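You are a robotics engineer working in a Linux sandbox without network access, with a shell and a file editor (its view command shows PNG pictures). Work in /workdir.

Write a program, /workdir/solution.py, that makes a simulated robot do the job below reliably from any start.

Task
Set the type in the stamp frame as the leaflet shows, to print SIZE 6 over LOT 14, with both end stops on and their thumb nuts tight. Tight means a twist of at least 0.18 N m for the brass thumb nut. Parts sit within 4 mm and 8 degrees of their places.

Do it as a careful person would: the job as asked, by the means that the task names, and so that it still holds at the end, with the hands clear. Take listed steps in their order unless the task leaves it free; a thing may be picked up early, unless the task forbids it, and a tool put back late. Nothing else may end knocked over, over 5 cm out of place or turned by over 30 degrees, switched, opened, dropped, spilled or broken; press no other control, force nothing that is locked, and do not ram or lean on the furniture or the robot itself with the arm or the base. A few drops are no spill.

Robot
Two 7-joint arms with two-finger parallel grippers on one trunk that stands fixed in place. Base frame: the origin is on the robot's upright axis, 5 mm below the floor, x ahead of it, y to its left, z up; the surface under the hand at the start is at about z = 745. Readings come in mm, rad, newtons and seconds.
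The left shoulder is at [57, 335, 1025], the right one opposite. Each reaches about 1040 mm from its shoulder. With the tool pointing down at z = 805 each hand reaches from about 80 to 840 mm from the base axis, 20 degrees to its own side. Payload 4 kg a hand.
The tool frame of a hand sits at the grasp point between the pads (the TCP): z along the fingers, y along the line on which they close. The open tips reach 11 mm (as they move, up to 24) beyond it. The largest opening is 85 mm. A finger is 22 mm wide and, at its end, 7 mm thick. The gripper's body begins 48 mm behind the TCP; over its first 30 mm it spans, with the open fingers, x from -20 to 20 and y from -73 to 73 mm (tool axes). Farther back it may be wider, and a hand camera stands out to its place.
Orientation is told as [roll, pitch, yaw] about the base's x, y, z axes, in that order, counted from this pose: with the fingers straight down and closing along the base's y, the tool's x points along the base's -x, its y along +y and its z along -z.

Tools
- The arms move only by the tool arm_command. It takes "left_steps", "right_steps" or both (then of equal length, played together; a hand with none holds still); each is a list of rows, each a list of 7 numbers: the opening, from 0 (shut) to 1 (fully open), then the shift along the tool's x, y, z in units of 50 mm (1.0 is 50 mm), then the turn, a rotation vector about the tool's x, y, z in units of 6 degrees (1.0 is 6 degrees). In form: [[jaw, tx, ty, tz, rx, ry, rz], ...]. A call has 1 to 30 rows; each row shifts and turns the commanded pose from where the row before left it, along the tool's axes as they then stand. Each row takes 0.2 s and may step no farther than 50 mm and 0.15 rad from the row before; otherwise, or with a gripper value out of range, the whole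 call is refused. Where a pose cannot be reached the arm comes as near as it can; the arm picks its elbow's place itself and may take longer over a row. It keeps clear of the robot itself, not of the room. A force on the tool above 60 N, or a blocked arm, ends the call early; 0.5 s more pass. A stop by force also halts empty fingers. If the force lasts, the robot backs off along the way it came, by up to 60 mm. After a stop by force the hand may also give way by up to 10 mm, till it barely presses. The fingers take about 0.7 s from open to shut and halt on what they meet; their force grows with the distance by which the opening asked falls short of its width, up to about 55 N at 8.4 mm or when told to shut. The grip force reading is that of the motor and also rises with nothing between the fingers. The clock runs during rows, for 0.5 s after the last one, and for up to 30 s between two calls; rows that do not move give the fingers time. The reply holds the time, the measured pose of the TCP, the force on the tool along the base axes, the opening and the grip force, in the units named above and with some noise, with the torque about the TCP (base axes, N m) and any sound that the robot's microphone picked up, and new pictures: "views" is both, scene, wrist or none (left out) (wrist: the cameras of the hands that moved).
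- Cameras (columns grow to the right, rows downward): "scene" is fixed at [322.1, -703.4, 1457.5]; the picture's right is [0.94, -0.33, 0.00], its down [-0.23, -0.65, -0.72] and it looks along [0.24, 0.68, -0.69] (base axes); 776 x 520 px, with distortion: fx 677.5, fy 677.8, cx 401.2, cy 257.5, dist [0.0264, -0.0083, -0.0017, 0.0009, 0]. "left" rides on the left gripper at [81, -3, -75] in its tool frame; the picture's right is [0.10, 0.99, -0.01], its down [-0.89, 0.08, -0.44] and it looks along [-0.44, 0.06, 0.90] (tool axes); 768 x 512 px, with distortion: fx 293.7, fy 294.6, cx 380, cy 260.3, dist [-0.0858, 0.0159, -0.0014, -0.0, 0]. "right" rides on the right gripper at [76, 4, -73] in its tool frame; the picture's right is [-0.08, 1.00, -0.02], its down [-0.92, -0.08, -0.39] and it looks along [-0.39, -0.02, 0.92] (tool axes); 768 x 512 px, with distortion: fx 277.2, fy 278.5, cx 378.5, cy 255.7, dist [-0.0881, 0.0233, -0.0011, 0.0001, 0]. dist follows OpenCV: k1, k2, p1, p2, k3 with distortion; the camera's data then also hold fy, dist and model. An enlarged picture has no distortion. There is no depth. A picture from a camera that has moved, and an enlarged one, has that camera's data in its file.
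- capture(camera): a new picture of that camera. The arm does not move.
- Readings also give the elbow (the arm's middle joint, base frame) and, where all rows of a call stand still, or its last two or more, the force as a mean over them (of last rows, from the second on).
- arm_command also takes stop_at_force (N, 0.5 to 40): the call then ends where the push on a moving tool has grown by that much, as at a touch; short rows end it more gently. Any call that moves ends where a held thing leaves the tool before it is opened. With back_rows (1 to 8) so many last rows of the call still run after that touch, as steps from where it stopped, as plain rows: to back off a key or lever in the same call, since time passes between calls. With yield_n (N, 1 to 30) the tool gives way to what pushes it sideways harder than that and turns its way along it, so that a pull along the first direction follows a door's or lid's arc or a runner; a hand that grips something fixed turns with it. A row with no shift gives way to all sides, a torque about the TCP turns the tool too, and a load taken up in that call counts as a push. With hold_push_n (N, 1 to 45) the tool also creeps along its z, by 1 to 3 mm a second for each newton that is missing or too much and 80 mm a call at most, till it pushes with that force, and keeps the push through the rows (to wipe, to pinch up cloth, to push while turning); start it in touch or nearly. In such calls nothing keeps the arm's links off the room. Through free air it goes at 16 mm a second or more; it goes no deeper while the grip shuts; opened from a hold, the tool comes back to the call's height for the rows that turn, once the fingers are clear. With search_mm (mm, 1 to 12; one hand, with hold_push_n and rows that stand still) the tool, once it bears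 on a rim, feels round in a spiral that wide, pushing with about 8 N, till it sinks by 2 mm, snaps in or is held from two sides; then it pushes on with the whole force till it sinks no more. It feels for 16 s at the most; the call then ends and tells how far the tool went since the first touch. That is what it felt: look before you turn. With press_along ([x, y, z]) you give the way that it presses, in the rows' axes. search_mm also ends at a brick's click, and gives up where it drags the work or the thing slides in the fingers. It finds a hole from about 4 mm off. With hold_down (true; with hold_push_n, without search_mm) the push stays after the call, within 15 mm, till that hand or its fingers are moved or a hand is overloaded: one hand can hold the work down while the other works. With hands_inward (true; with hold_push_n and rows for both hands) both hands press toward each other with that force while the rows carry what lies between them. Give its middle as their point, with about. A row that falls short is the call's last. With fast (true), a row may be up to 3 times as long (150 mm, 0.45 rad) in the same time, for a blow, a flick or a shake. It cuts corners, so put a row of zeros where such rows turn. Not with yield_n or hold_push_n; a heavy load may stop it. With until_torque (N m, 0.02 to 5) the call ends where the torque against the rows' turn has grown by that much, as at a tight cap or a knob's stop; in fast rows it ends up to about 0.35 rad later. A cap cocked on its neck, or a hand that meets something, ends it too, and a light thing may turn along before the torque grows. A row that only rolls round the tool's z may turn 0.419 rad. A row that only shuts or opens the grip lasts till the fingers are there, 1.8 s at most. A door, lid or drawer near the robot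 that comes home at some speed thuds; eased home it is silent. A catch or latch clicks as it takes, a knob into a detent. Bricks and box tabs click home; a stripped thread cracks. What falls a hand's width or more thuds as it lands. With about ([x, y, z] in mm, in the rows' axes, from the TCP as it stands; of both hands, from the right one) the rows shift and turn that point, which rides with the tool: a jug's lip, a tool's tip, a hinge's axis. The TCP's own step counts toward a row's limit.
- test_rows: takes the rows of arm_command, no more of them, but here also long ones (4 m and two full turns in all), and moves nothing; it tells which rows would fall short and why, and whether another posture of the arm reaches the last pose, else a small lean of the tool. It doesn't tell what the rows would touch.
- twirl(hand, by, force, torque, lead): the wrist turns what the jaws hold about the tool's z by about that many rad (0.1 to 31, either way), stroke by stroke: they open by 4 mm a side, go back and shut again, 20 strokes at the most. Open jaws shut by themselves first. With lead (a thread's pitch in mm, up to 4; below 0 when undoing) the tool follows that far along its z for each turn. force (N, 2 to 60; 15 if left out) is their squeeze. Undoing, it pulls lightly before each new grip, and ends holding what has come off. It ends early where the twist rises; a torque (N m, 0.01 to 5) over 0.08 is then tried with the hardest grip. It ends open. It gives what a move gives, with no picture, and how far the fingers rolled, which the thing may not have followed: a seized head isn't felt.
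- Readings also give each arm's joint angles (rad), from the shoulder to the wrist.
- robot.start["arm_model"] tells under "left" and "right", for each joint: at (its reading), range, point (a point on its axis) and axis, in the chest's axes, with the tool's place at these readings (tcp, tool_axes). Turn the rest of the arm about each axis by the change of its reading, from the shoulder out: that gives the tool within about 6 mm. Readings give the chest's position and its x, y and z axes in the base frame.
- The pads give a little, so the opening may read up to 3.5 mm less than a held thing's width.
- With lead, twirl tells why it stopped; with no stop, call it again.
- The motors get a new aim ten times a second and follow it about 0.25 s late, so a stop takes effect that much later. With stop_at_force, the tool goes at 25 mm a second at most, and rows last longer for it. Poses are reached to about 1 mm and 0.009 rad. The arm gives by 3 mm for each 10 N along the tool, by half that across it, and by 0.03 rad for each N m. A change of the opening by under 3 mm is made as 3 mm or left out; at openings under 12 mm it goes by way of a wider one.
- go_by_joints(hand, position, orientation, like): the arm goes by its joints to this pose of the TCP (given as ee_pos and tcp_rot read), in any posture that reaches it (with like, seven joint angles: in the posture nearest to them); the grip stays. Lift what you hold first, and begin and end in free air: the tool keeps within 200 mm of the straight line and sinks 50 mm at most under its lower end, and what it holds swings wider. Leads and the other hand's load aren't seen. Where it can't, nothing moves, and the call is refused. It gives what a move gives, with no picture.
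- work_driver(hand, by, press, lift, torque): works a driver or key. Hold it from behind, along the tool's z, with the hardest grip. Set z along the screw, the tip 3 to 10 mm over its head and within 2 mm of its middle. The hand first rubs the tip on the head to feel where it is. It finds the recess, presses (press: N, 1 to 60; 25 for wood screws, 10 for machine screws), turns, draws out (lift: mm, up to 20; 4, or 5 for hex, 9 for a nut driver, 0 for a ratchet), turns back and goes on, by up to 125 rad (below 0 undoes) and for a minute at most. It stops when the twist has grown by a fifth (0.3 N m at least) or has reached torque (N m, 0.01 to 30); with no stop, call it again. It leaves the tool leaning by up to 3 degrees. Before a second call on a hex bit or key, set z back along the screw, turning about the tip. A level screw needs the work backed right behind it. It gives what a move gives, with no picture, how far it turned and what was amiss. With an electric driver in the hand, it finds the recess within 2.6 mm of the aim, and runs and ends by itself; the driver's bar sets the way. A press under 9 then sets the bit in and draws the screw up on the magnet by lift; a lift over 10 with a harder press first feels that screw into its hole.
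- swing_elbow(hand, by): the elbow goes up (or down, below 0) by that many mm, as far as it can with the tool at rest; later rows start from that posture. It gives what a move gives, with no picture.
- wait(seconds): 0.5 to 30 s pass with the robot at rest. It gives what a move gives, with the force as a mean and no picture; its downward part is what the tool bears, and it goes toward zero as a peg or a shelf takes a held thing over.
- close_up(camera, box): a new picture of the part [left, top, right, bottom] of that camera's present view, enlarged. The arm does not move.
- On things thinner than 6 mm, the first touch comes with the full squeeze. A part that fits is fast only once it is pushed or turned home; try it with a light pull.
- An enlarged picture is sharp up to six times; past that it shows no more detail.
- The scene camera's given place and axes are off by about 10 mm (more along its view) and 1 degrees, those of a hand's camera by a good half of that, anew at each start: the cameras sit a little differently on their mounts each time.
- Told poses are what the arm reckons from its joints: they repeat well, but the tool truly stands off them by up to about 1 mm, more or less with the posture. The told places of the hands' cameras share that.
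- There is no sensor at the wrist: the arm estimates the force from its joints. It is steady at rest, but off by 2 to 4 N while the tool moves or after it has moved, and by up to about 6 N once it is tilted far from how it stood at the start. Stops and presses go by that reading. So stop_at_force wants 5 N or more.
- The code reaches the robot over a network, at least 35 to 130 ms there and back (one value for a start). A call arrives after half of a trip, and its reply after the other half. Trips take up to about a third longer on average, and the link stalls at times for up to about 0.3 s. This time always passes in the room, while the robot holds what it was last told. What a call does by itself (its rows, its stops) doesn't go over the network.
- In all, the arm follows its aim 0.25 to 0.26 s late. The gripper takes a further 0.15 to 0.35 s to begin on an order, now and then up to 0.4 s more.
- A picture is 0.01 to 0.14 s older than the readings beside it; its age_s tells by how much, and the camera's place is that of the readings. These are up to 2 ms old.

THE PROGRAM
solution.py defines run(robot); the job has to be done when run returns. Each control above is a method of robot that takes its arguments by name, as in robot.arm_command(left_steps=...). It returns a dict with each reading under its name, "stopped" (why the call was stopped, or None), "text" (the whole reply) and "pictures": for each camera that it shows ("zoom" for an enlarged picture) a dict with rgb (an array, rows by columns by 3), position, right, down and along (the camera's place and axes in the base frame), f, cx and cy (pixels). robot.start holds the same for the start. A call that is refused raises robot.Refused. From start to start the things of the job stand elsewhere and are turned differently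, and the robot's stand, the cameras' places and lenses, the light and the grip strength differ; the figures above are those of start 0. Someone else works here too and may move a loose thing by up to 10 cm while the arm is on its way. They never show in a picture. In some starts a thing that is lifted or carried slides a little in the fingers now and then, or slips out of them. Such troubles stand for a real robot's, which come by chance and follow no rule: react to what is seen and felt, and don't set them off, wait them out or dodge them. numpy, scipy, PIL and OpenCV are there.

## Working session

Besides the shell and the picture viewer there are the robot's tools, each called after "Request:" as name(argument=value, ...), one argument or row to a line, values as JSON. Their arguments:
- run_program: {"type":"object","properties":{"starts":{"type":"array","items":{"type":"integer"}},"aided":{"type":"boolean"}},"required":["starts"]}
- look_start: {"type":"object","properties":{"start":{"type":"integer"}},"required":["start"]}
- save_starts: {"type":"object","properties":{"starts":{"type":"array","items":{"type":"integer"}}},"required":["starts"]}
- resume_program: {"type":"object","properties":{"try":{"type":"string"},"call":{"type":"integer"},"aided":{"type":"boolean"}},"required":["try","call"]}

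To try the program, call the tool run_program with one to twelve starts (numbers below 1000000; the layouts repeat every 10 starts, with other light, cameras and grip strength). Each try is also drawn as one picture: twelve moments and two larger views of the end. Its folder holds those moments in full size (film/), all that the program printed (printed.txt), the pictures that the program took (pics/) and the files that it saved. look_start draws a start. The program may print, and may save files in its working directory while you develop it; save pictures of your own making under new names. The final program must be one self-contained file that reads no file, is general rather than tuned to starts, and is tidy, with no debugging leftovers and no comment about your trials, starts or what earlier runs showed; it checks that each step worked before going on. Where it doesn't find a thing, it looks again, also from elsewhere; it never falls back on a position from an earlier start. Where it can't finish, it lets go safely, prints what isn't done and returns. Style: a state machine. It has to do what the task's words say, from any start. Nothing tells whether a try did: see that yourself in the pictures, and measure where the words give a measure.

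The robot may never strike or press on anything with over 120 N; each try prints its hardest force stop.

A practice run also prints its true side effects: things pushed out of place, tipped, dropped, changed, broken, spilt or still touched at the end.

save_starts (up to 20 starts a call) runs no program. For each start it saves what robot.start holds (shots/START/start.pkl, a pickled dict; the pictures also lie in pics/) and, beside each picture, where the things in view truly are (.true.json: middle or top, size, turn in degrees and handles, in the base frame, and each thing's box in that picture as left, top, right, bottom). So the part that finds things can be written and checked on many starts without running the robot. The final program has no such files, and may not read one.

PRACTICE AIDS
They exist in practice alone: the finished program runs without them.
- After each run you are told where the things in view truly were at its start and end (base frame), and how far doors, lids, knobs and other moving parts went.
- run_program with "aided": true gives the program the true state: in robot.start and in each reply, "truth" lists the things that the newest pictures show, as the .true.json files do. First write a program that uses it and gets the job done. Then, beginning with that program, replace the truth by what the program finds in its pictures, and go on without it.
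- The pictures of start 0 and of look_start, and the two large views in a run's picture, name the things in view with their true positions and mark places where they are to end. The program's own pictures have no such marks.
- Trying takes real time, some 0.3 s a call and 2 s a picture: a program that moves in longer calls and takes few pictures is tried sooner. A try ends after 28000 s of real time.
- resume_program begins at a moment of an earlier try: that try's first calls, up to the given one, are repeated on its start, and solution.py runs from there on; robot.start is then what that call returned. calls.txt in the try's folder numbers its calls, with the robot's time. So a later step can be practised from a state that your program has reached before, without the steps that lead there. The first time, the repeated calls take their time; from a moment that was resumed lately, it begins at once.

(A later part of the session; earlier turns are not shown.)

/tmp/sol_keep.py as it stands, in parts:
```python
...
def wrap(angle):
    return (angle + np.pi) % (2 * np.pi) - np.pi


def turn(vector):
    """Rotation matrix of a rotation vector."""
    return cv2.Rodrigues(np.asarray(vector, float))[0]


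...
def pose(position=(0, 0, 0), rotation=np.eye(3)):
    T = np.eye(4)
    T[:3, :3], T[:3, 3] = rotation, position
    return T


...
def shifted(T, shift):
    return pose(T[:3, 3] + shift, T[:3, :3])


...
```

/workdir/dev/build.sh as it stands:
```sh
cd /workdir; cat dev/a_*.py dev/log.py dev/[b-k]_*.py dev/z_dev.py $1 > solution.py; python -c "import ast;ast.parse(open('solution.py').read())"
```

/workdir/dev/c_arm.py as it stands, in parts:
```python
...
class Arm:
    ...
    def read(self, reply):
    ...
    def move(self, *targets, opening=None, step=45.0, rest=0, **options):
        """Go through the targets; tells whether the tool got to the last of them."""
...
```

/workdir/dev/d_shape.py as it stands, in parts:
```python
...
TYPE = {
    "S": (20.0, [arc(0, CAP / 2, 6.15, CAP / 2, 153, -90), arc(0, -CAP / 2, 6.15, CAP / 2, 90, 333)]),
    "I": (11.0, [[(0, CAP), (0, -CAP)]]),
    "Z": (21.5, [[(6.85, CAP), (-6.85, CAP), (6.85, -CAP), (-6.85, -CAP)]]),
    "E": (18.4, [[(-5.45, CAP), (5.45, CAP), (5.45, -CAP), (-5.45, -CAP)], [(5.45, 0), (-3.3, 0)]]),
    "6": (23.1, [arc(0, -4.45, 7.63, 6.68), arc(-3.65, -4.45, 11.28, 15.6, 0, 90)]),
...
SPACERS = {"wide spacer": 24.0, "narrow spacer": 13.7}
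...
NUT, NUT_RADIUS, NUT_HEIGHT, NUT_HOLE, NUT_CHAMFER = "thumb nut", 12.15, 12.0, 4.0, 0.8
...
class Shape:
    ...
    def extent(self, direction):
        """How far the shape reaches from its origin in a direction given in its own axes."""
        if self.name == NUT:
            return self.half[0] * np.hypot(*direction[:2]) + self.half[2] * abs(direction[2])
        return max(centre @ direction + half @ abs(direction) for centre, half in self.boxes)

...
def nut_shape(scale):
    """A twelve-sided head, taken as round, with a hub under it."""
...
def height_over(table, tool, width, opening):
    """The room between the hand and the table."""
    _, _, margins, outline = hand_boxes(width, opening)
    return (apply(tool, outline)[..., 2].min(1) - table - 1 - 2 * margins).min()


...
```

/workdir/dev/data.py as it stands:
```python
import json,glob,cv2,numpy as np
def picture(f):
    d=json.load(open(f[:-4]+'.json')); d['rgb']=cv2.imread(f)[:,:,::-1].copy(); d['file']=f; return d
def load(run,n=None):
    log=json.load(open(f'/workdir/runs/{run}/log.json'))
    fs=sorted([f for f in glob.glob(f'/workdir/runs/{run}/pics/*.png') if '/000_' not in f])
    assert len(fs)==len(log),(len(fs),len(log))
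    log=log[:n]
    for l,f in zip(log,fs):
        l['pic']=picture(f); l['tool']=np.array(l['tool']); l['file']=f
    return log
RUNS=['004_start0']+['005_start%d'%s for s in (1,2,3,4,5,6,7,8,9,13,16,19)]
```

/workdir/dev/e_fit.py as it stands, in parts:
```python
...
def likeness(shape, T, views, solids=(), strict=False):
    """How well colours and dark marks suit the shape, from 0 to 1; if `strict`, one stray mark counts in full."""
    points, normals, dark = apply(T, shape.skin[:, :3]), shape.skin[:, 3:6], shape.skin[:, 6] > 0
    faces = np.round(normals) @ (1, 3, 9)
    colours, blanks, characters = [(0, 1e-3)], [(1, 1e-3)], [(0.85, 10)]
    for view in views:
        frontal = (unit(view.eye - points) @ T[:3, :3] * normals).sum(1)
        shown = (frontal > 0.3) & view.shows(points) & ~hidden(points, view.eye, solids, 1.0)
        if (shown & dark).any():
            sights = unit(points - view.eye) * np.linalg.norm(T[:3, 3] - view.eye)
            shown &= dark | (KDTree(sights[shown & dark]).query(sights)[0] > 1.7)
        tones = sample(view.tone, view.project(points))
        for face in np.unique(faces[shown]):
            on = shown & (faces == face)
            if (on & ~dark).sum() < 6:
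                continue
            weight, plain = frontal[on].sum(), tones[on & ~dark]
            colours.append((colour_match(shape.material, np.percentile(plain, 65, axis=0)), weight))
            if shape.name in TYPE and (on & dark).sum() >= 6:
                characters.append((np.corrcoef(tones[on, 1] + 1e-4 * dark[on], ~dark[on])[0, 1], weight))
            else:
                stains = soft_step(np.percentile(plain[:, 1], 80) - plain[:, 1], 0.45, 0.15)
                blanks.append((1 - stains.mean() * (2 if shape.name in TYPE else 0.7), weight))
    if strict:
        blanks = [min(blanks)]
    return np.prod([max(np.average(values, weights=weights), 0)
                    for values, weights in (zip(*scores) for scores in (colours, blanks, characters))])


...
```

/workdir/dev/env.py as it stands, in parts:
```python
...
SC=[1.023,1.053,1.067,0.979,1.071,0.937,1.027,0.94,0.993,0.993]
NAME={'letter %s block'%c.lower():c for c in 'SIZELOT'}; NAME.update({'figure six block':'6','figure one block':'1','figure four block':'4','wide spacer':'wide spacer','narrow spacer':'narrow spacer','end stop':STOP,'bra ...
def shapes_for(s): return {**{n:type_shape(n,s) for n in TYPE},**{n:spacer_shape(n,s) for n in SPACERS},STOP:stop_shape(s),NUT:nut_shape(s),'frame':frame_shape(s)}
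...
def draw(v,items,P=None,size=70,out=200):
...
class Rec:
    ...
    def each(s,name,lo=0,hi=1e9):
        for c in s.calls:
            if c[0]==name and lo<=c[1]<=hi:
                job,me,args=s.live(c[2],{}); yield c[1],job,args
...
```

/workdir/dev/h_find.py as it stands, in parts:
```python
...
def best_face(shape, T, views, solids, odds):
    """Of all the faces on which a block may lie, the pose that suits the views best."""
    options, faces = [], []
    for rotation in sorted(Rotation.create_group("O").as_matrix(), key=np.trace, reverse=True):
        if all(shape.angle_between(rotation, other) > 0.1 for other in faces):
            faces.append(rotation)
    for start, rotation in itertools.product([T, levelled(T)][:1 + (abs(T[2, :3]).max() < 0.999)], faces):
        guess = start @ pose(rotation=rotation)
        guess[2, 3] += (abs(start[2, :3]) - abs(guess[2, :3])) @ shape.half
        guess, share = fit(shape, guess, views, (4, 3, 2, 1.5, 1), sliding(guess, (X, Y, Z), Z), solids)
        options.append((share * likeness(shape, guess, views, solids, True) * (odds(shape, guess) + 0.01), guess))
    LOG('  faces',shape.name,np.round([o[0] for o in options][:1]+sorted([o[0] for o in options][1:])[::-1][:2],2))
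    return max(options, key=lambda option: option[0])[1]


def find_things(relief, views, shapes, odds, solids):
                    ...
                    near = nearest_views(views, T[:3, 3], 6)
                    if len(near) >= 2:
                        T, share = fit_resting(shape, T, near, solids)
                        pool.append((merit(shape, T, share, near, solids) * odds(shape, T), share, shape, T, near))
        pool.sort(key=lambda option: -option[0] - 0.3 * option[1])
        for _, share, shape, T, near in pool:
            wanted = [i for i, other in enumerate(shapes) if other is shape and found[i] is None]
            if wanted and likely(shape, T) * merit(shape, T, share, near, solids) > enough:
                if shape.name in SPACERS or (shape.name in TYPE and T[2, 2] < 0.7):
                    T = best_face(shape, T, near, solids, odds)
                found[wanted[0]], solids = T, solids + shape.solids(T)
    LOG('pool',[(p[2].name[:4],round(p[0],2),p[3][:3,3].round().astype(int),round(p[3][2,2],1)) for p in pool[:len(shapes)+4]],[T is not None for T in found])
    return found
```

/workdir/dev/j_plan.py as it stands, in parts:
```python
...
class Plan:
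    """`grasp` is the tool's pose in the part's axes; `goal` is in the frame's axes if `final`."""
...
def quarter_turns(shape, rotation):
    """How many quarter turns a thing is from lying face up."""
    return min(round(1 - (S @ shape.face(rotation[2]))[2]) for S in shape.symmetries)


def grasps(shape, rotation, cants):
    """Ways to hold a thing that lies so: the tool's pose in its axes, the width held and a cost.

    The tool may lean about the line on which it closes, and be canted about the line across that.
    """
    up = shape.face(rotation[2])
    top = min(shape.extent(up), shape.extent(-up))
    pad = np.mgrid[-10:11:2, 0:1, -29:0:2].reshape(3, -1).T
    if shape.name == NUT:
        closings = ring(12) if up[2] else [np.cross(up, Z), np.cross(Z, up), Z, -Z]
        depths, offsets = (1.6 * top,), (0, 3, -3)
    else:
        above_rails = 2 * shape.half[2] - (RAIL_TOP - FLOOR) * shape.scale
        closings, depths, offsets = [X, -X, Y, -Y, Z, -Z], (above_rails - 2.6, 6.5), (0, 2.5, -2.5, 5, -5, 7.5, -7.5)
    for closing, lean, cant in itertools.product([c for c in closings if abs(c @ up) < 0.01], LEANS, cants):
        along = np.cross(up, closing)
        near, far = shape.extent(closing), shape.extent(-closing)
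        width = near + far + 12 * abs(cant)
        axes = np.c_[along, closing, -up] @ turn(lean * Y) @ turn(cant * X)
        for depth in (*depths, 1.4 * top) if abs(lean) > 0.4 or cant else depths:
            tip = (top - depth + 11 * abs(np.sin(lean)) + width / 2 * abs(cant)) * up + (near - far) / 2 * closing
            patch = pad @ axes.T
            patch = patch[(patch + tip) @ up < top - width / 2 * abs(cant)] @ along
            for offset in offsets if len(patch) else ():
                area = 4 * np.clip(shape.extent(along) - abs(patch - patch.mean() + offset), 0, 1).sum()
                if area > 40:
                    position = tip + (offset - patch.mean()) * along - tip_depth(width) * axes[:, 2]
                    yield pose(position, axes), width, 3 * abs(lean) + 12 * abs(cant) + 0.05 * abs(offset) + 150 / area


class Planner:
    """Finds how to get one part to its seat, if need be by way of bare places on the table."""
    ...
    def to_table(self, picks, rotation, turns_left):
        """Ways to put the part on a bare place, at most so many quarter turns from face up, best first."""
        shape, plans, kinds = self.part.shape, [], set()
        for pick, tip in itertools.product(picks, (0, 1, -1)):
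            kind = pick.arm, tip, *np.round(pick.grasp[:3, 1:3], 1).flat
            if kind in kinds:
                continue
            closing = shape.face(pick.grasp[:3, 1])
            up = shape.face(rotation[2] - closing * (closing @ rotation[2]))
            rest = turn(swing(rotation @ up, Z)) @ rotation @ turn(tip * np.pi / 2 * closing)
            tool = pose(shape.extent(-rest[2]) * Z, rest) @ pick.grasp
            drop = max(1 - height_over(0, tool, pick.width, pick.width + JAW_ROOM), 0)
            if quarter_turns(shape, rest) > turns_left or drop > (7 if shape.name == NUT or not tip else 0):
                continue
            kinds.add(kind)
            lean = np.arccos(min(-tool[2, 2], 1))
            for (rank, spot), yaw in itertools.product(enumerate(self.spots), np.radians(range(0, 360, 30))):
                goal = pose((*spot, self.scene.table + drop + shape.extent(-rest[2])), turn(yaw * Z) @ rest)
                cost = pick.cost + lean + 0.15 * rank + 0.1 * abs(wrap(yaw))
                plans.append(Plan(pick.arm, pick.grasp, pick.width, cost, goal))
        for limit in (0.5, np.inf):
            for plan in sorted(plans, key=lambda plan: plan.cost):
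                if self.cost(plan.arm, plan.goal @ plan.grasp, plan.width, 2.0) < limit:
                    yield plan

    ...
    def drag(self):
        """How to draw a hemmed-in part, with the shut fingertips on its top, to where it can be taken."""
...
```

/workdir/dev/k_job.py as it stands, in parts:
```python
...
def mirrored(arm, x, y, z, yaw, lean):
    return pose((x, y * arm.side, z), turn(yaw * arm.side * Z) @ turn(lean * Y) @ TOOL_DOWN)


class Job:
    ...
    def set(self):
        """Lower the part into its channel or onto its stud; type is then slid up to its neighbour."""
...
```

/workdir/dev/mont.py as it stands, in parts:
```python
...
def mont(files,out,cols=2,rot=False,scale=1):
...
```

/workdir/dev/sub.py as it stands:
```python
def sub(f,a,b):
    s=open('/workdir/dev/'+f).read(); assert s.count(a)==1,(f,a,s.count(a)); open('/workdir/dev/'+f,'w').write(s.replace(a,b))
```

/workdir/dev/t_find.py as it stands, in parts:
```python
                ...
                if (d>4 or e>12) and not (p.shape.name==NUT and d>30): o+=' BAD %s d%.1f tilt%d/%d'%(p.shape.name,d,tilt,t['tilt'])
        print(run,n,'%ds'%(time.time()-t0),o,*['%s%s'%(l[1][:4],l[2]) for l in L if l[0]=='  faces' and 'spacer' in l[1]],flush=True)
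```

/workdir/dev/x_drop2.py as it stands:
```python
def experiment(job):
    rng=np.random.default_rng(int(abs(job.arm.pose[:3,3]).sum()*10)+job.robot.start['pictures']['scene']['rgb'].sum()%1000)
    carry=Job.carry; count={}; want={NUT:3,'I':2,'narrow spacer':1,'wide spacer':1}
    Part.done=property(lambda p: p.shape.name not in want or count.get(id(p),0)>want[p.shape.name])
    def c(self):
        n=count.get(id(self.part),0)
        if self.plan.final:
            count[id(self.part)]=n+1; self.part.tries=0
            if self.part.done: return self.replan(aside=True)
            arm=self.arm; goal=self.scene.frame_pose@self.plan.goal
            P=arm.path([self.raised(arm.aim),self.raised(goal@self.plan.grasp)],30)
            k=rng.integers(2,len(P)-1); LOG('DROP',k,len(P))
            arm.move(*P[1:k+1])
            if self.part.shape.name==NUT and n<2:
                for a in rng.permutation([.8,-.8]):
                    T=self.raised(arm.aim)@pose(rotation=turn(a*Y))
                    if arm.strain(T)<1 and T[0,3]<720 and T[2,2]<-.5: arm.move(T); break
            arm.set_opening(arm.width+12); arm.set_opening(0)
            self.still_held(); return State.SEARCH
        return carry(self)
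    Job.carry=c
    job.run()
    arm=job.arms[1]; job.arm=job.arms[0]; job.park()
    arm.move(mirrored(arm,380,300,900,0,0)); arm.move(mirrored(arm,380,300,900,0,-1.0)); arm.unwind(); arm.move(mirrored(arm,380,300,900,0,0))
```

```bash
cd /workdir && cat > /tmp/e.py <<'E'
exec(open('/workdir/dev/sub.py').read())
sub('e_fit.py',"        blanks = [min(blanks)]\n","        blanks.append((min(blanks)[0], 0.4 * sum(weight for _, weight in blanks)))\n")
sub('e_fit.py',"one stray mark counts in full","one stray mark counts a lot")
E
python /tmp/e.py; cat > /tmp/a.py <<'E'
exec(open('dev/env.py').read())
sh=nut_shape(1.0)
for nm,R in (('down',turn(np.pi*X)),('rim',turn(np.pi/2*X))):
    T=pose(sh.extent(-R[2])*Z,R); seen=set()
    for g,w,c in grasps(sh,R,(0,)):
        tool=T@g
        if abs(tool[0,1])<.99 or tool[0,1]<0: continue
        o=[]
        for tip in (1,-1):
            rest=R@turn(tip*np.pi/2*g[:3,1]); t2=pose(sh.extent(-rest[2])*Z,rest)@g
            o.append((quarter_turns(sh,rest),round(height_over(0,t2,w,w+9),1)))
        if abs(tool[1,2])>.5: print(nm,round(np.degrees(np.arcsin(tool[1,2]))),tool[:3,3],round(c,1),round(height_over(0,tool,w,w+9),1),o)
E
python /tmp/a.py
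```

```text
down 35 [ 0.   -7.06 28.46] 3.3 1.4 [(1, -237.3), (1, -41.0)]
down 35 [ 0.   -4.06 28.46] 3.5 1.4 [(1, -234.3), (1, -44.0)]
down 35 [  0.   -10.06  28.46] 3.5 1.4 [(1, -240.3), (1, -38.0)]
down 35 [ 0.   -6.95 29.66] 3.8 2.6 [(1, -237.2), (1, -41.1)]
down 35 [ 0.   -3.95 29.66] 4.0 2.6 [(1, -234.2), (1, -44.1)]
down 35 [ 0.   -9.95 29.66] 4.0 2.6 [(1, -240.2), (1, -38.1)]
down -35 [ 0.    7.06 28.46] 3.3 1.4 [(1, -4.6), (1, -237.3)]
down -35 [ 0.   10.06 28.46] 3.5 1.4 [(1, -1.6), (1, -240.3)]
down -35 [ 0.    4.06 28.46] 3.5 1.4 [(1, -7.6), (1, -234.3)]
down -35 [ 0.    6.95 29.66] 3.8 2.6 [(1, -4.7), (1, -237.2)]
down -35 [ 0.    9.95 29.66] 4.0 2.6 [(1, -1.7), (1, -240.2)]
down -35 [ 0.    3.95 29.66] 4.0 2.6 [(1, -7.7), (1, -234.2)]
down 55 [  0.   -11.21  25.24] 4.4 1.4 [(1, -314.7), (1, -3.7)]
down 55 [ 0.   -8.21 25.24] 4.5 1.4 [(1, -311.7), (1, -6.7)]
down 55 [  0.   -14.21  25.24] 4.6 1.4 [(1, -317.7), (1, -0.7)]
down 55 [  0.   -11.31  26.44] 4.9 2.6 [(1, -314.8), (1, -3.6)]
down 55 [ 0.   -8.31 26.44] 5.0 2.6 [(1, -311.8), (1, -6.6)]
down 55 [  0.   -14.31  26.44] 5.0 2.6 [(1, -317.8), (1, -0.6)]
down -55 [ 0.   11.21 25.24] 4.4 -34.9 [(1, -3.7), (1, -314.7)]
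down -55 [ 0.   14.21 25.24] 4.6 -34.9 [(1, -0.7), (1, -317.7)]
down -55 [ 0.    8.21 25.24] 4.5 -34.9 [(1, -6.7), (1, -311.7)]
down -55 [ 0.   11.31 26.44] 4.9 -33.7 [(1, -3.6), (1, -314.8)]
down -55 [ 0.   14.31 26.44] 5.0 -33.7 [(1, -0.6), (1, -317.8)]
down -55 [ 0.    8.31 26.44] 5.0 -33.7 [(1, -6.6), (1, -311.8)]
rim 35 [ 0.   -7.42 30.92] 2.6 3.9 [(2, -243.8), (0, -46.8)]
rim 35 [ 0.   -4.42 30.92] 2.8 3.9 [(2, -240.8), (0, -49.8)]
rim 35 [  0.   -10.42  30.92] 2.9 3.9 [(2, -246.8), (0, -43.8)]
rim 35 [ 0.   -7.89 33.35] 2.8 6.3 [(2, -244.3), (0, -46.3)]
rim 35 [ 0.   -4.89 33.35] 2.9 6.3 [(2, -241.3), (0, -49.3)]
rim 35 [  0.   -10.89  33.35] 3.0 6.3 [(2, -247.3), (0, -43.3)]
rim -35 [ 0.    7.42 30.92] 2.6 3.9 [(2, -10.4), (0, -243.8)]
rim -35 [ 0.   10.42 30.92] 2.9 3.9 [(2, -7.4), (0, -246.8)]
rim -35 [ 0.    4.42 30.92] 2.8 3.9 [(2, -13.4), (0, -240.8)]
rim -35 [ 0.    7.89 33.35] 2.8 6.3 [(2, -10.0), (0, -244.3)]
rim -35 [ 0.   10.89 33.35] 3.0 6.3 [(2, -7.0), (0, -247.3)]
rim -35 [ 0.    4.89 33.35] 2.9 6.3 [(2, -13.0), (0, -241.3)]
rim 55 [ 0.   -8.87 27.7 ] 3.7 3.9 [(2, -318.5), (0, -12.2)]
rim 55 [ 0.   -5.87 27.7 ] 4.0 3.9 [(2, -315.5), (0, -15.2)]
rim 55 [  0.   -11.87  27.7 ] 3.8 3.9 [(2, -321.5), (0, -9.2)]
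rim 55 [ 0.   -9.33 30.13] 3.9 6.3 [(2, -318.9), (0, -11.7)]
rim 55 [ 0.   -6.33 30.13] 4.2 6.3 [(2, -315.9), (0, -14.7)]
rim 55 [  0.   -12.33  30.13] 4.0 6.3 [(2, -321.9), (0, -8.7)]
rim -55 [ 0.    8.87 27.7 ] 3.7 -32.5 [(2, -12.2), (0, -318.5)]
rim -55 [ 0.   11.87 27.7 ] 3.8 -32.5 [(2, -9.2), (0, -321.5)]
rim -55 [ 0.    5.87 27.7 ] 4.0 -32.5 [(2, -15.2), (0, -315.5)]
rim -55 [ 0.    9.33 30.13] 3.9 -30.0 [(2, -11.7), (0, -318.9)]
rim -55 [ 0.   12.33 30.13] 4.0 -30.0 [(2, -8.7), (0, -321.9)]
rim -55 [ 0.    6.33 30.13] 4.2 -30.0 [(2, -14.7), (0, -315.9)]
```

```bash
cd /workdir && cat > /tmp/e.py <<'E'
exec(open('/workdir/dev/sub.py').read())
f='j_plan.py'
sub(f,"drop > (7 if shape.name == NUT or not tip else 0):","drop > (10 if shape.name == NUT else 3 if tip else 7):")
sub(f,'''                goal = pose((*spot, self.scene.table + drop + shape.extent(-rest[2])), turn(yaw * Z) @ rest)
                cost = pick.cost + lean + 0.15 * rank + 0.1 * abs(wrap(yaw))
                plans.append(Plan(pick.arm, pick.grasp, pick.width, cost, goal))
        for limit in (0.5, np.inf):
            for plan in sorted(plans, key=lambda plan: plan.cost):
                if self.cost(plan.arm, plan.goal @ plan.grasp, plan.width, 2.0) < limit:
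''','''                goal = pose((*spot, self.scene.table + shape.extent(-rest[2])), turn(yaw * Z) @ rest)
                cost = pick.cost + lean + 0.3 * drop + 0.15 * rank + 0.1 * abs(wrap(yaw))
                plans.append((Plan(pick.arm, pick.grasp, pick.width, cost, goal), drop))
        for limit in (0.5, np.inf):
            for plan, drop in sorted(plans, key=lambda option: option[0].cost):
                if self.cost(plan.arm, shifted(plan.goal, (drop + 1) * Z) @ plan.grasp, plan.width, 2.0) < limit:
''')
E
python /tmp/e.py; cat > /tmp/a.py <<'E'
exec(open('dev/env.py').read())
for run,lo,hi in (('018_start21',104,115),('018_start22',149,163),('018_start29',97,104),('018_start23',140,155)):
  R=Rec(run)
  for n,job,args in R.each('plan',lo,hi):
    t0=time.time(); job.part.tries=1; P=Planner(job.scene,job.arms,job.part); p=P.plan() or P.drag()
    print(run,n,job.part.pose[2,:3],p and (p.arm.name,round(p.cost,1),round(p.width),p.goal[2,:3],p.goal[:3,3],np.array([(job.part.pose@p.grasp)[2,2],(p.goal@p.grasp)[2,2]])),round(time.time()-t0))
E
python /tmp/a.py | sed 's/array//g' | cut -c1-170; for s in 20 21 22 23 29; do echo "=== $s"; sh dev/short.sh 018_start$s | grep -v -E "nut|SEARCH" | sed -E 's/ spacer//; s/ [0-9][0-9]\.[0-9]+ / /; s/^[0-9]+ #[0-9]+ //' | grep -v " mv " | cut -c1-60 | tr '\n' '|' | tr -s ' '; echo; done
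```

```text
018_start21 104 [ 0.  0. -1.] ('left', 15.9, 26, ([-0.5 , -0.87, -0.  ]), ([405.  , 240.  , 757.25]), ([-0.88, -0.47])) 1
018_start21 113 [ 0. -0. -1.] ('left', 14.8, 26, ([ 0.,  1., -0.]), ([465.  , 285.  , 757.25]), ([-0.88, -0.47])) 1
018_start22 149 [-0.  1. -0.] ('right', 10.2, 29, ([0.2 , 0.98, 0.  ]), ([405.  , 225.  , 744.78]), ([-0.79, -0.83])) 1
018_start22 151 [-0. -1. -0.] ('right', 11.2, 26, ([-0., -1., -0.]), ([405.  , 225.  , 744.78]), ([-1., -1.])) 1
018_start22 160 [0. 1. 0.] ('left', 12.0, 13, ([0., 1., 0.]), ([405.  , 225.  , 744.78]), ([-1., -1.])) 2
018_start22 162 [ 0. -1. -0.] ('left', 8.8, 26, ([ 0., -0.,  1.]), ([ 450.  , -195.  ,  738.17]), ([-0.88, -0.47])) 1
018_start22 163 [ 0. -1. -0.] ('left', 8.9, 26, ([ 0., -0.,  1.]), ([ 450.  , -195.  ,  738.17]), ([-0.88, -0.47])) 1
018_start29 97 [ 0.  0. -1.] ('left', 1.5, 24, ([ 0.,  0., -1.]), ([525.  , 270.  , 735.57]), ([-1., -1.])) 1
018_start29 103 [-0.12  0.02 -0.99] ('right', 15.5, 24, ([-1.,  0., -0.]), ([ 645.  , -150.  ,  741.73]), ([-0.93, -0.47])) 1
018_start23 140 [-0.  0. -1.] ('left', 14.4, 24, ([0.5 , 0.87, 0.  ]), ([435. , 345. , 754.2]), ([-0.88, -0.47])) 1
018_start23 149 [-0.  0.  1.] None 6
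018_start23 154 [-0. -0. -1.] ('left', 15.3, 24, ([ 0.,  1., -0.]), ([435. , 345. , 754.2]), ([-0.88, -0.47])) 1
=== 20
|SURVEY None pool [4,0.99,[445,-46,756],1.0,T,1.0,[699,39,757|I R T 1.9 DROP9 12|I R T 1.6 DROP2 5|INSPECT I|I L STAGE 9.9 |I L STAGE 7.6 REFIT I 0.83 0.64 [389.6 179.5 750.6] [-0. -0|I L T 1.7 |wide L STAGE 4.6 |wide R T 1.2 DROP4 15|wide R STAGE 5.4 |wide R T 1.0 |narrow L T 4.1 DROP7 29|narrow R STAGE 32.67 |narrow R STAGE 8.4 |narrow R T 1.4 |
=== 21
|SURVEY None pool [6,1.0,[716,38,756],1.0,I,1.0,[651,3,756],1|I R T 2.0 DROP3 11|I R STAGE 8.6 HELD 0.7 0.7 [-3.3 -0.1 6.9] [0.032 0.003 0.0|I R T 1.6 REFIT I 0.57 0.0 [645.6 -211. 758.5] [0.9 0.3 0.]|I R T 1.6 DROP5 10|I R T 1.6 |wide L T 1.3 DROP12 16|INSPECT wide|wide L STAGE 5.5 |wide L T 0.9 |narrow R T 1.6 DROP6 14|INSPECT narrow|narrow R STAGE 7.0 |narrow R T 1.2 |
=== 22
|SURVEY None pool [O,0.98,[628,-232,751],1.0,O,0.98,[628,-232|I R T 1.7 w-0.4 DROP2 11|I R T 1.6 w-0.4 DROP7 11|I R STAGE 8.5 |I R STAGE 6.9 |I R T 1.7 w-0.4|wide R T 1.0 |wide L T 1.1 DROP10 13|wide L T 0.8 |INSPECT wide|narrow L STAGE 4.2 |narrow L T 1.3 w-0.4 DROP5 11|narrow L STAGE 6.7 |narrow L T 1.2 w-0.4|
=== 23
|SURVEY None pool [I,0.98,[730,-10,753],1.0,O,0.95,[406,19,75|I R T 5.0 DROP6 14|INSPECT I|I R STAGE 1.1 REFIT I 0.94 0.69 [648.3 -37.2 755.4] [-0.2 0|I L STAGE 10.82 |I L STAGE 6.1 HELD 0.87 0.87 [0.6 1.4 -0.3] [-0.037 0.002 -|I L T 2.0 DROP5 14|I R T 2.0 |wide L STAGE 3.9 |wide L T 1.0 DROP5 15|wide L T 1.4 REFIT wide spacer 0.92 0.93 [342.3 284.9 753.4|narrow R STAGE 5.1 |narrow R T 1.6 DROP3 14|narrow L STAGE 8.8 |narrow L T 1.6 |
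=== 29
|SURVEY None pool [S,0.98,[642,-52,749],1.0,4,0.97,[432,-218,|I L T 2.0 w-0.41 DROP5 13|INSPECT I|I L STAGE 23.93 w-0.33|I L STAGE 9.3 |I L T 1.6 w-0.41 DROP2 9|I R T 1.6 w-0.41|wide L STAGE 7.4 w-0.41|wide L T 1.1 w-0.41 DROP4 14|wide L T 1.1 w-0.41|narrow R T 2.7 w-0.41 DROP17 21|narrow L STAGE 9.5 |INSPECT narrow|narrow L T 1.5 w-0.41|
```

```bash
cd /workdir && cat > /tmp/a.py <<'E'
exec(open('dev/env.py').read())
ims=[]
for run,n0 in (('018_start23',149),('018_start29',97),('018_start22',160)):
  R=Rec(run)
  for n,job,args in R.each('plan',n0,n0): T=job.part.pose; sh=job.part.shape; print(T,job.scene.table)
  for n,job,args in R.each('find_parts',n0,n0):
    for v in args[0]: ims.append(draw(v,[(sh,T)],T[:3,3],100,200))
mont(ims,'v/a.png',5)
E
python /tmp/a.py;  sh dev/short.sh 018_start23 | sed -n '/#140/,$p' | sed 's/thumb nut //g' | cut -c1-130 | head -16
```

```text
[[  1.    -0.    -0.   436.35]
 [  0.     1.    -0.   345.05]
 [ -0.     0.     1.   745.8 ]
 [  0.     0.     0.     1.  ]] 742.2486964577881
[[  1.    -0.    -0.   588.1 ]
 [ -0.    -1.    -0.    18.81]
 [  0.     0.    -1.   736.25]
 [  0.     0.     0.     1.  ]] 729.5896477312463
[[ -0.74   0.    -0.67 407.83]
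 [ -0.67   0.     0.74 224.85]
 [  0.     1.     0.   744.97]
 [  0.     0.     0.     1.  ]] 731.717187136362
640 #140 L STAGE 0.7 23.91  w0.39
654 #144 SEARCH pool [wide,0.91,[343,285,752],1.0,thum,0.8,[436,345,746],1.0,
670 #149 SEARCH pool [wide,0.91,[342,285,752],1.0,thum,0.87,[436,345,748],-1.
698 #154 L STAGE 1.9 23.91  way[0.99 0.9] -1.0 w-1.21
716 #159 SEARCH pool [wide,0.92,[343,285,752],1.0,thum,0.87,[436,345,748],-1.
745 #164 L STAGE 2.1 23.91  way[0.95 0.85] -1.0 w0.39
762 #169 SEARCH pool [wide,0.91,[343,285,752],1.0,thum,0.89,[436,344,749],-1.
787 #174 L STAGE 1.9 23.91  way[0.98 0.88] -1.0
804 #179 SEARCH pool [wide,0.9,[343,285,752],1.0,thum,0.8,[435,344,745],1.0,t
819 #184 SEARCH pool [wide,0.9,[343,285,752],1.0,thum,0.89,[435,344,748],-1.0
841 #189 L STAGE 2.4 23.91  way[0.94 0.86] -1.0 w-1.21
859 #194 SEARCH pool [wide,0.91,[343,285,753],1.0,thum,0.87,[435,344,748],-1.
877 #199 L STAGE 2.5 23.91  way[0.94 0.84] -1.0 w-1.21
895 #204 SEARCH pool [wide,0.9,[343,285,753],1.0,thum,0.84,[435,345,748],-1.0
913 #209 L STAGE 2.6 23.91  way[0.83 0.79] -1.0 w0.39
935 #214 SEARCH pool [wide,0.92,[343,285,752],1.0,thum,0.85,[435,345,749],-1.
```

View /workdir/v/a.png

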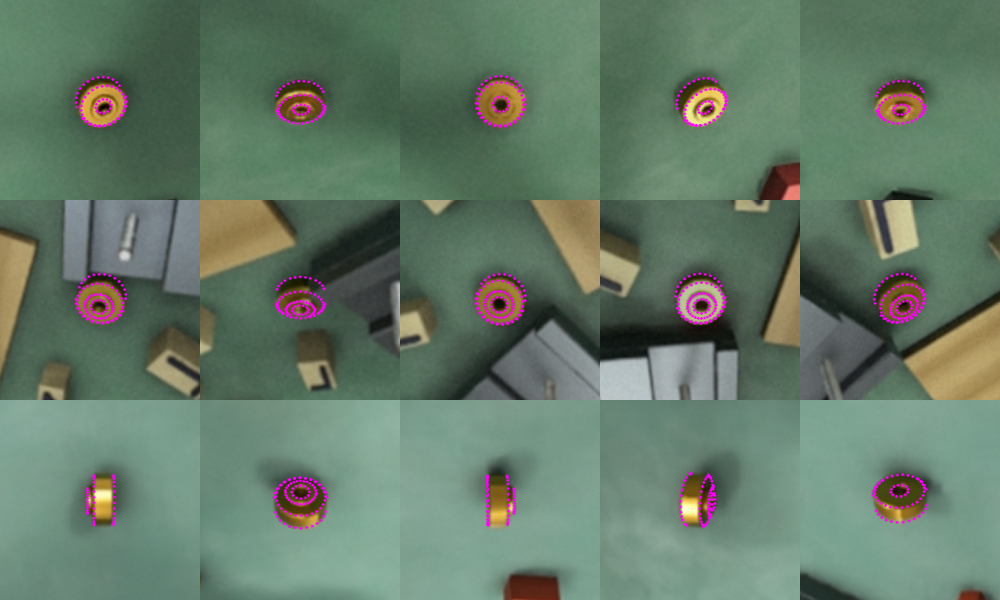

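```bash
cd /workdir && tail -3 runs/018_start20/log.txt | cut -c1-150; cat > /tmp/e.py <<'E'
exec(open('/workdir/dev/sub.py').read())
sub('h_find.py',"if shape.name in SPACERS or (shape.name in TYPE and T[2, 2] < 0.7):","if shape.name in (*SPACERS, NUT) or (shape.name in TYPE and T[2, 2] < 0.7):")
sub('h_find.py',"on which a block may lie","on which a thing may lie")
sub('j_plan.py',"depths, offsets = (1.6 * top,), (0, 3, -3)","depths, offsets = (1.6 * top, 1.2 * top), (0, 3, -3)")
sub('x_drop2.py',"want={NUT:3,'I':2,'narrow spacer':1,'wide spacer':1}","want={NUT:2,'I':2}")
sub('x_drop2.py',"arm.move(mirrored(arm,380,300,900,0,-1.0))","arm.move(mirrored(arm,400,335,850,0,-1.45))")
E
python /tmp/e.py; sh dev/build.sh dev/x_drop2.py;  sed -i "s/and 'spacer' in l\[1\]/and ('spacer' in l[1] or 'nut' in l[1])/" dev/t_find.py; (OMP_NUM_THREADS=1 python dev/t_find.py 018_start23:100:230 018_start20:0:15 018_start21:0:15 015_start4:138:138 015_start6:184:184 018_start25:42:42 > /tmp/f1.txt 2>&1 &  OMP_NUM_THREADS=1 python dev/t_find.py 018_start22:0:15 018_start23:0:15 018_start25:0:15 018_start29:0:15 018_start22:90:200 > /tmp/f2.txt 2>&1; wait); cat /tmp/f1.txt /tmp/f2.txt | awk 'NF>3' | sed -E 's/01._start//; s/(wide|narr)\[[^]]*\]//g' | cut -c1-120
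```

```text
 719 #182   mv r 5 [ 380. -300.  900.] err [-1.7  1.3  0.8] 0.007 F [ 1.  -1.1  1.3] w 85.1 q [0.059, 0.777, 2.979]  {'t': 784.0}
 720 #182   mv r 7 [ 380. -300.  900.] err [-1.8  1.3  1.5] 0.548 F [-0.2  0.   0.1] w 85.1 q [0.511, 0.134, 2.491]  {'t': 786.2}
 722 #182   mv r 4 [ 380. -300.  900.] err [-1.2 -0.7 -1. ] 0.005 F [ 1.4 -0.4  0.8] w 85.1 q [0.098, 0.775, 2.951]  {'t': 788.6}
23 107 3s  thum[0.49 0.4  0.  ]
23 115 10s  thum[0.42 0.39 0.38]
23 124 3s  thum[0.53 0.43 0.37]
23 138 3s  thum[0.56 0.57 0.31]
23 149 2s   thum[0.5  0.51 0.  ]
23 154 7s   thum[0.48 0.46 0.  ]
23 164 8s   thum[0.5  0.48 0.  ]
23 174 7s   thum[0.48 0.47 0.  ]
23 184 2s   thum[0.49 0.53 0.  ]
23 189 8s   thum[0.52 0.5  0.  ]
23 199 8s   thum[0.49 0.44 0.  ]
23 209 8s   thum[0.5  0.48 0.46]
23 219 6s   thum[0.51 0.48 0.  ]
23 229 7s   thum[0.53 0.51 0.  ]
20 14 13s   thum[0.52 0.41 0.3 ] thum[0.51 0.41 0.28] 
21 14 23s   thum[0.57 0.44 0.2 ] thum[0.52 0.4  0.  ] 
4 138 10s  BAD T d1.3 tilt179/90
6 184 12s  
22 14 28s   thum[0.49 0.38 0.23]  thum[0.48 0.37 0.1 ]
23 14 23s   thum[0.51 0.39 0.  ] thum[0.48 0.38 0.21] 
25 14 14s   thum[0.5  0.39 0.  ]  thum[0.44 0.31 0.26]
29 14 23s   thum[0.52 0.41 0.29] thum[0.51 0.48 0.41] 
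22 93 3s  thum[0.49 0.53 0.  ]
22 98 10s  thum[0.5  0.47 0.  ]
22 108 6s  thum[0.52 0.45 0.  ]
22 118 5s  thum[0.54 0.5  0.  ]
22 128 9s  thum[0.52 0.5  0.44] thum[0.55 0.48 0.  ]
22 136 2s    thum[0.44 0.37 0.26]
22 144 9s    thum[0.49 0.42 0.28]
22 149 9s    thum[0.47 0.42 0.29]
22 160 10s    thum[0.5  0.46 0.25]
22 172 9s    thum[0.46 0.43 0.25]
22 183 9s    thum[0.51 0.46 0.23]
22 193 10s    thum[0.53 0.48 0.24]
```

Request:
run_program(
  starts=[21,22,23,25,29],
  aided=true,
)

```text
start 21: the program ran to its end; ended at 1229 s after 632 calls; force stops 0; side effects: none; picture: runs/019_start21/film.png
truly, at the start (base frame, mm): stamp frame middle [544.0, -19.0, 770.0], turned -90.0 degrees; letter s block middle [876.0, -205.0, 757.0], turned -65.0 degrees; letter i block middle [650.0, 3.0, 757.0], turned 33.0 degrees; letter z block middle [739.0, -162.0, 765.0], turned -13.0 degrees; letter e block middle [697.0, 232.0, 765.0], turned 92.0 degrees; wide spacer middle [618.0, 315.0, 763.0], turned 52.0 degrees; figure six block middle [715.0, 38.0, 757.0], turned 5.0 degrees; letter l block middle [657.0, 85.0, 757.0], turned -24.0 degrees; letter o block middle [494.0, 184.0, 757.0], turned -157.0 degrees; letter t block middle [582.0, 155.0, 762.0], turned -54.0 degrees; narrow spacer middle [652.0, -62.0, 755.0], turned 12.0 degrees; figure one block middle [694.0, 315.0, 765.0], turned -88.0 degrees; figure four block middle [769.0, -251.0, 765.0], turned -64.0 degrees; end stop middle [771.0, 161.0, 763.0], turned 127.0 degrees; end stop middle [537.0, -328.0, 755.0], turned -177.0 degrees; brass thumb nut middle [662.0, 309.0, 759.0], turned -36.0 degrees
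truly, at the end (base frame, mm): stamp frame middle [544.0, -19.0, 770.0], turned -90.0 degrees; letter s block middle [876.0, -205.0, 757.0], turned -65.0 degrees; letter i block middle [401.0, -145.0, 757.0], turned -100.0 degrees; letter z block middle [739.0, -162.0, 765.0], turned -13.0 degrees; letter e block middle [698.0, 233.0, 765.0], turned 92.0 degrees; wide spacer middle [619.0, 317.0, 763.0], turned 51.0 degrees; figure six block middle [717.0, 38.0, 757.0], turned 9.0 degrees; letter l block middle [657.0, 85.0, 757.0], turned -24.0 degrees; letter o block middle [352.0, 86.0, 757.0], turned -97.0 degrees; letter t block middle [588.0, 155.0, 756.0], turned 85.0 degrees; narrow spacer middle [652.0, -62.0, 755.0], turned 12.0 degrees; figure one block middle [695.0, 316.0, 765.0], turned -88.0 degrees; figure four block middle [769.0, -250.0, 765.0], turned -64.0 degrees; end stop middle [771.0, 162.0, 763.0], turned 126.0 degrees; end stop middle [537.0, -328.0, 755.0], turned -177.0 degrees; brass thumb nut middle [435.0, 150.0, 751.0], turned 113.0 degrees
SIZE 6 over LOT 14 is set and both nuts are tight.

start 22: the program ran to its end; ended at 824 s after 443 calls; force stops 0; side effects: none; picture: runs/019_start22/film.png
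truly, at the start (base frame, mm): stamp frame middle [519.0, 59.0, 759.0], turned -157.0 degrees; letter s block middle [731.0, 83.0, 745.0], turned -89.0 degrees; letter i block middle [548.0, -170.0, 753.0], turned -155.0 degrees; letter z block middle [714.0, -80.0, 753.0], turned -56.0 degrees; letter e block middle [739.0, 264.0, 753.0], turned -38.0 degrees; wide spacer middle [455.0, 194.0, 743.0], turned -82.0 degrees; figure six block middle [679.0, 107.0, 745.0], turned -145.0 degrees; letter l block middle [506.0, 322.0, 745.0], turned -65.0 degrees; letter o block middle [628.0, -232.0, 753.0], turned 76.0 degrees; letter t block middle [752.0, 137.0, 745.0], turned 67.0 degrees; narrow spacer middle [762.0, 33.0, 743.0], turned 26.0 degrees; figure one block middle [703.0, 360.0, 753.0], turned -134.0 degrees; figure four block middle [848.0, -215.0, 745.0], turned 176.0 degrees; end stop middle [712.0, 9.0, 743.0], turned 79.0 degrees; end stop middle [410.0, -286.0, 743.0], turned -7.0 degrees; brass thumb nut middle [372.0, 236.0, 739.0], turned -17.0 degrees
truly, at the end (base frame, mm): stamp frame middle [519.0, 59.0, 759.0], turned -157.0 degrees; letter s block middle [731.0, 83.0, 745.0], turned -89.0 degrees; letter i block middle [404.0, -106.0, 745.0], turned -116.0 degrees; letter z block middle [714.0, -80.0, 753.0], turned -56.0 degrees; letter e block middle [739.0, 264.0, 753.0], turned -38.0 degrees; wide spacer middle [455.0, 202.0, 743.0], turned -85.0 degrees; figure six block middle [679.0, 107.0, 745.0], turned -145.0 degrees; letter l block middle [506.0, 322.0, 745.0], turned -65.0 degrees; letter o block middle [628.0, -232.0, 753.0], turned 76.0 degrees; letter t block middle [752.0, 137.0, 745.0], turned 67.0 degrees; narrow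 spacer middle [762.0, 33.0, 743.0], turned 26.0 degrees; figure one block middle [703.0, 360.0, 753.0], turned -134.0 degrees; figure four block middle [848.0, -215.0, 745.0], turned 176.0 degrees; end stop middle [712.0, 9.0, 743.0], turned 79.0 degrees; end stop middle [410.0, -286.0, 743.0], turned -7.0 degrees; brass thumb nut middle [379.0, 272.0, 739.0], turned -148.0 degrees
SIZE 6 over LOT 14 is set and both nuts are tight.

start 23: the program ran to its end; ended at 561 s after 320 calls; force stops 0; side effects: none; picture: runs/019_start23/film.png
truly, at the start (base frame, mm): stamp frame middle [593.0, 96.0, 767.0], turned -82.0 degrees; letter s block middle [725.0, 105.0, 754.0], turned -81.0 degrees; letter i block middle [729.0, -9.0, 754.0], turned 22.0 degrees; letter z block middle [584.0, -277.0, 754.0], turned 96.0 degrees; letter e block middle [600.0, 348.0, 762.0], turned 39.0 degrees; wide spacer middle [733.0, 52.0, 753.0], turned -89.0 degrees; figure six block middle [633.0, 240.0, 762.0], turned 67.0 degrees; letter l block middle [828.0, 364.0, 754.0], turned -58.0 degrees; letter o block middle [405.0, 20.0, 754.0], turned -140.0 degrees; letter t block middle [682.0, 374.0, 762.0], turned 88.0 degrees; narrow spacer middle [774.0, -180.0, 753.0], turned 110.0 degrees; figure one block middle [724.0, 154.0, 754.0], turned -176.0 degrees; figure four block middle [824.0, -195.0, 754.0], turned -7.0 degrees; end stop middle [430.0, 231.0, 753.0], turned -122.0 degrees; end stop middle [392.0, -48.0, 753.0], turned 158.0 degrees; brass thumb nut middle [526.0, 322.0, 756.0], turned 47.0 degrees
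truly, at the end (base frame, mm): stamp frame middle [593.0, 96.0, 767.0], turned -82.0 degrees; letter s block middle [725.0, 105.0, 754.0], turned -81.0 degrees; letter i block middle [390.0, 136.0, 754.0], turned 39.0 degrees; letter z block middle [584.0, -277.0, 754.0], turned 96.0 degrees; letter e block middle [600.0, 348.0, 762.0], turned 39.0 degrees; wide spacer middle [733.0, 52.0, 753.0], turned -89.0 degrees; figure six block middle [633.0, 240.0, 762.0], turned 67.0 degrees; letter l block middle [828.0, 364.0, 754.0], turned -58.0 degrees; letter o block middle [405.0, 20.0, 754.0], turned -140.0 degrees; letter t block middle [682.0, 374.0, 762.0], turned 88.0 degrees; narrow spacer middle [774.0, -180.0, 753.0], turned 110.0 degrees; figure one block middle [724.0, 154.0, 754.0], turned -176.0 degrees; figure four block middle [824.0, -195.0, 754.0], turned -7.0 degrees; end stop middle [430.0, 231.0, 753.0], turned -122.0 degrees; end stop middle [392.0, -48.0, 753.0], turned 158.0 degrees; brass thumb nut middle [435.0, 330.0, 749.0], turned 162.0 degrees
SIZE 6 over LOT 14 is set and both nuts are tight.

start 25: the program ran to its end; ended at 679 s after 362 calls; force stops 0; side effects: none; picture: runs/019_start25/film.png
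truly, at the start (base frame, mm): stamp frame middle [518.0, 16.0, 761.0], turned -30.0 degrees; letter s block middle [675.0, 8.0, 749.0], turned -54.0 degrees; letter i block middle [453.0, 155.0, 749.0], turned 92.0 degrees; letter z block middle [574.0, 127.0, 757.0], turned -66.0 degrees; letter e block middle [576.0, 198.0, 757.0], turned -28.0 degrees; wide spacer middle [664.0, -184.0, 755.0], turned 63.0 degrees; figure six block middle [711.0, 254.0, 757.0], turned -55.0 degrees; letter l block middle [781.0, -36.0, 749.0], turned -74.0 degrees; letter o block middle [565.0, -254.0, 754.0], turned 56.0 degrees; letter t block middle [717.0, 348.0, 749.0], turned -71.0 degrees; narrow spacer middle [631.0, -249.0, 755.0], turned -114.0 degrees; figure one block middle [820.0, 266.0, 749.0], turned -135.0 degrees; figure four block middle [533.0, -169.0, 749.0], turned -80.0 degrees; end stop middle [686.0, 187.0, 755.0], turned -112.0 degrees; end stop middle [728.0, -233.0, 755.0], turned 73.0 degrees; brass thumb nut middle [500.0, 245.0, 743.0], turned 27.0 degrees
truly, at the end (base frame, mm): stamp frame middle [518.0, 16.0, 761.0], turned -30.0 degrees; letter s block middle [675.0, 8.0, 749.0], turned -54.0 degrees; letter i block middle [420.0, -90.0, 749.0], turned -146.0 degrees; letter z block middle [576.0, 130.0, 757.0], turned -76.0 degrees; letter e block middle [576.0, 198.0, 757.0], turned -28.0 degrees; wide spacer middle [664.0, -184.0, 755.0], turned 63.0 degrees; figure six block middle [711.0, 254.0, 757.0], turned -55.0 degrees; letter l block middle [781.0, -36.0, 749.0], turned -74.0 degrees; letter o block middle [565.0, -254.0, 754.0], turned 56.0 degrees; letter t block middle [717.0, 348.0, 749.0], turned -71.0 degrees; narrow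 spacer middle [631.0, -249.0, 755.0], turned -114.0 degrees; figure one block middle [820.0, 266.0, 749.0], turned -135.0 degrees; figure four block middle [533.0, -169.0, 749.0], turned -80.0 degrees; end stop middle [686.0, 187.0, 755.0], turned -112.0 degrees; end stop middle [728.0, -233.0, 755.0], turned 73.0 degrees; brass thumb nut middle [376.0, 105.0, 743.0], turned -33.0 degrees
SIZE 6 over LOT 14 is set and both nuts are tight.

start 29: the program ran to its end; ended at 550 s after 289 calls; force stops 0; side effects: none; picture: runs/019_start29/film.png
truly, at the start (base frame, mm): stamp frame middle [479.0, 57.0, 754.0], turned -178.0 degrees; letter s block middle [643.0, -53.0, 750.0], turned 80.0 degrees; letter i block middle [647.0, 138.0, 742.0], turned -25.0 degrees; letter z block middle [711.0, 107.0, 742.0], turned 31.0 degrees; letter e block middle [763.0, 341.0, 750.0], turned 22.0 degrees; wide spacer middle [816.0, 340.0, 746.0], turned 27.0 degrees; figure six block middle [838.0, -218.0, 742.0], turned 173.0 degrees; letter l block middle [614.0, 65.0, 742.0], turned 153.0 degrees; letter o block middle [449.0, 200.0, 742.0], turned -161.0 degrees; letter t block middle [721.0, 45.0, 742.0], turned -171.0 degrees; narrow spacer middle [787.0, -281.0, 740.0], turned 169.0 degrees; figure one block middle [655.0, -1.0, 742.0], turned 88.0 degrees; figure four block middle [432.0, -218.0, 742.0], turned -108.0 degrees; end stop middle [629.0, 393.0, 748.0], turned 2.0 degrees; end stop middle [436.0, -153.0, 740.0], turned 118.0 degrees; brass thumb nut middle [741.0, 233.0, 744.0], turned 152.0 degrees
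truly, at the end (base frame, mm): stamp frame middle [479.0, 57.0, 754.0], turned -178.0 degrees; letter s block middle [643.0, -53.0, 750.0], turned 80.0 degrees; letter i block middle [345.0, 180.0, 742.0], turned 57.0 degrees; letter z block middle [711.0, 107.0, 742.0], turned 31.0 degrees; letter e block middle [763.0, 341.0, 750.0], turned 22.0 degrees; wide spacer middle [816.0, 340.0, 746.0], turned 26.0 degrees; figure six block middle [838.0, -218.0, 742.0], turned 173.0 degrees; letter l block middle [607.0, 4.0, 742.0], turned 91.0 degrees; letter o block middle [449.0, 200.0, 742.0], turned -161.0 degrees; letter t block middle [721.0, 45.0, 742.0], turned -171.0 degrees; narrow spacer middle [787.0, -281.0, 740.0], turned 169.0 degrees; figure one block middle [675.0, -13.0, 742.0], turned 85.0 degrees; figure four block middle [432.0, -218.0, 742.0], turned -108.0 degrees; end stop middle [629.0, 393.0, 748.0], turned 2.0 degrees; end stop middle [436.0, -153.0, 740.0], turned 118.0 degrees; brass thumb nut middle [420.0, 299.0, 736.0], turned -111.0 degrees
SIZE 6 over LOT 14 is set and both nuts are tight.
```

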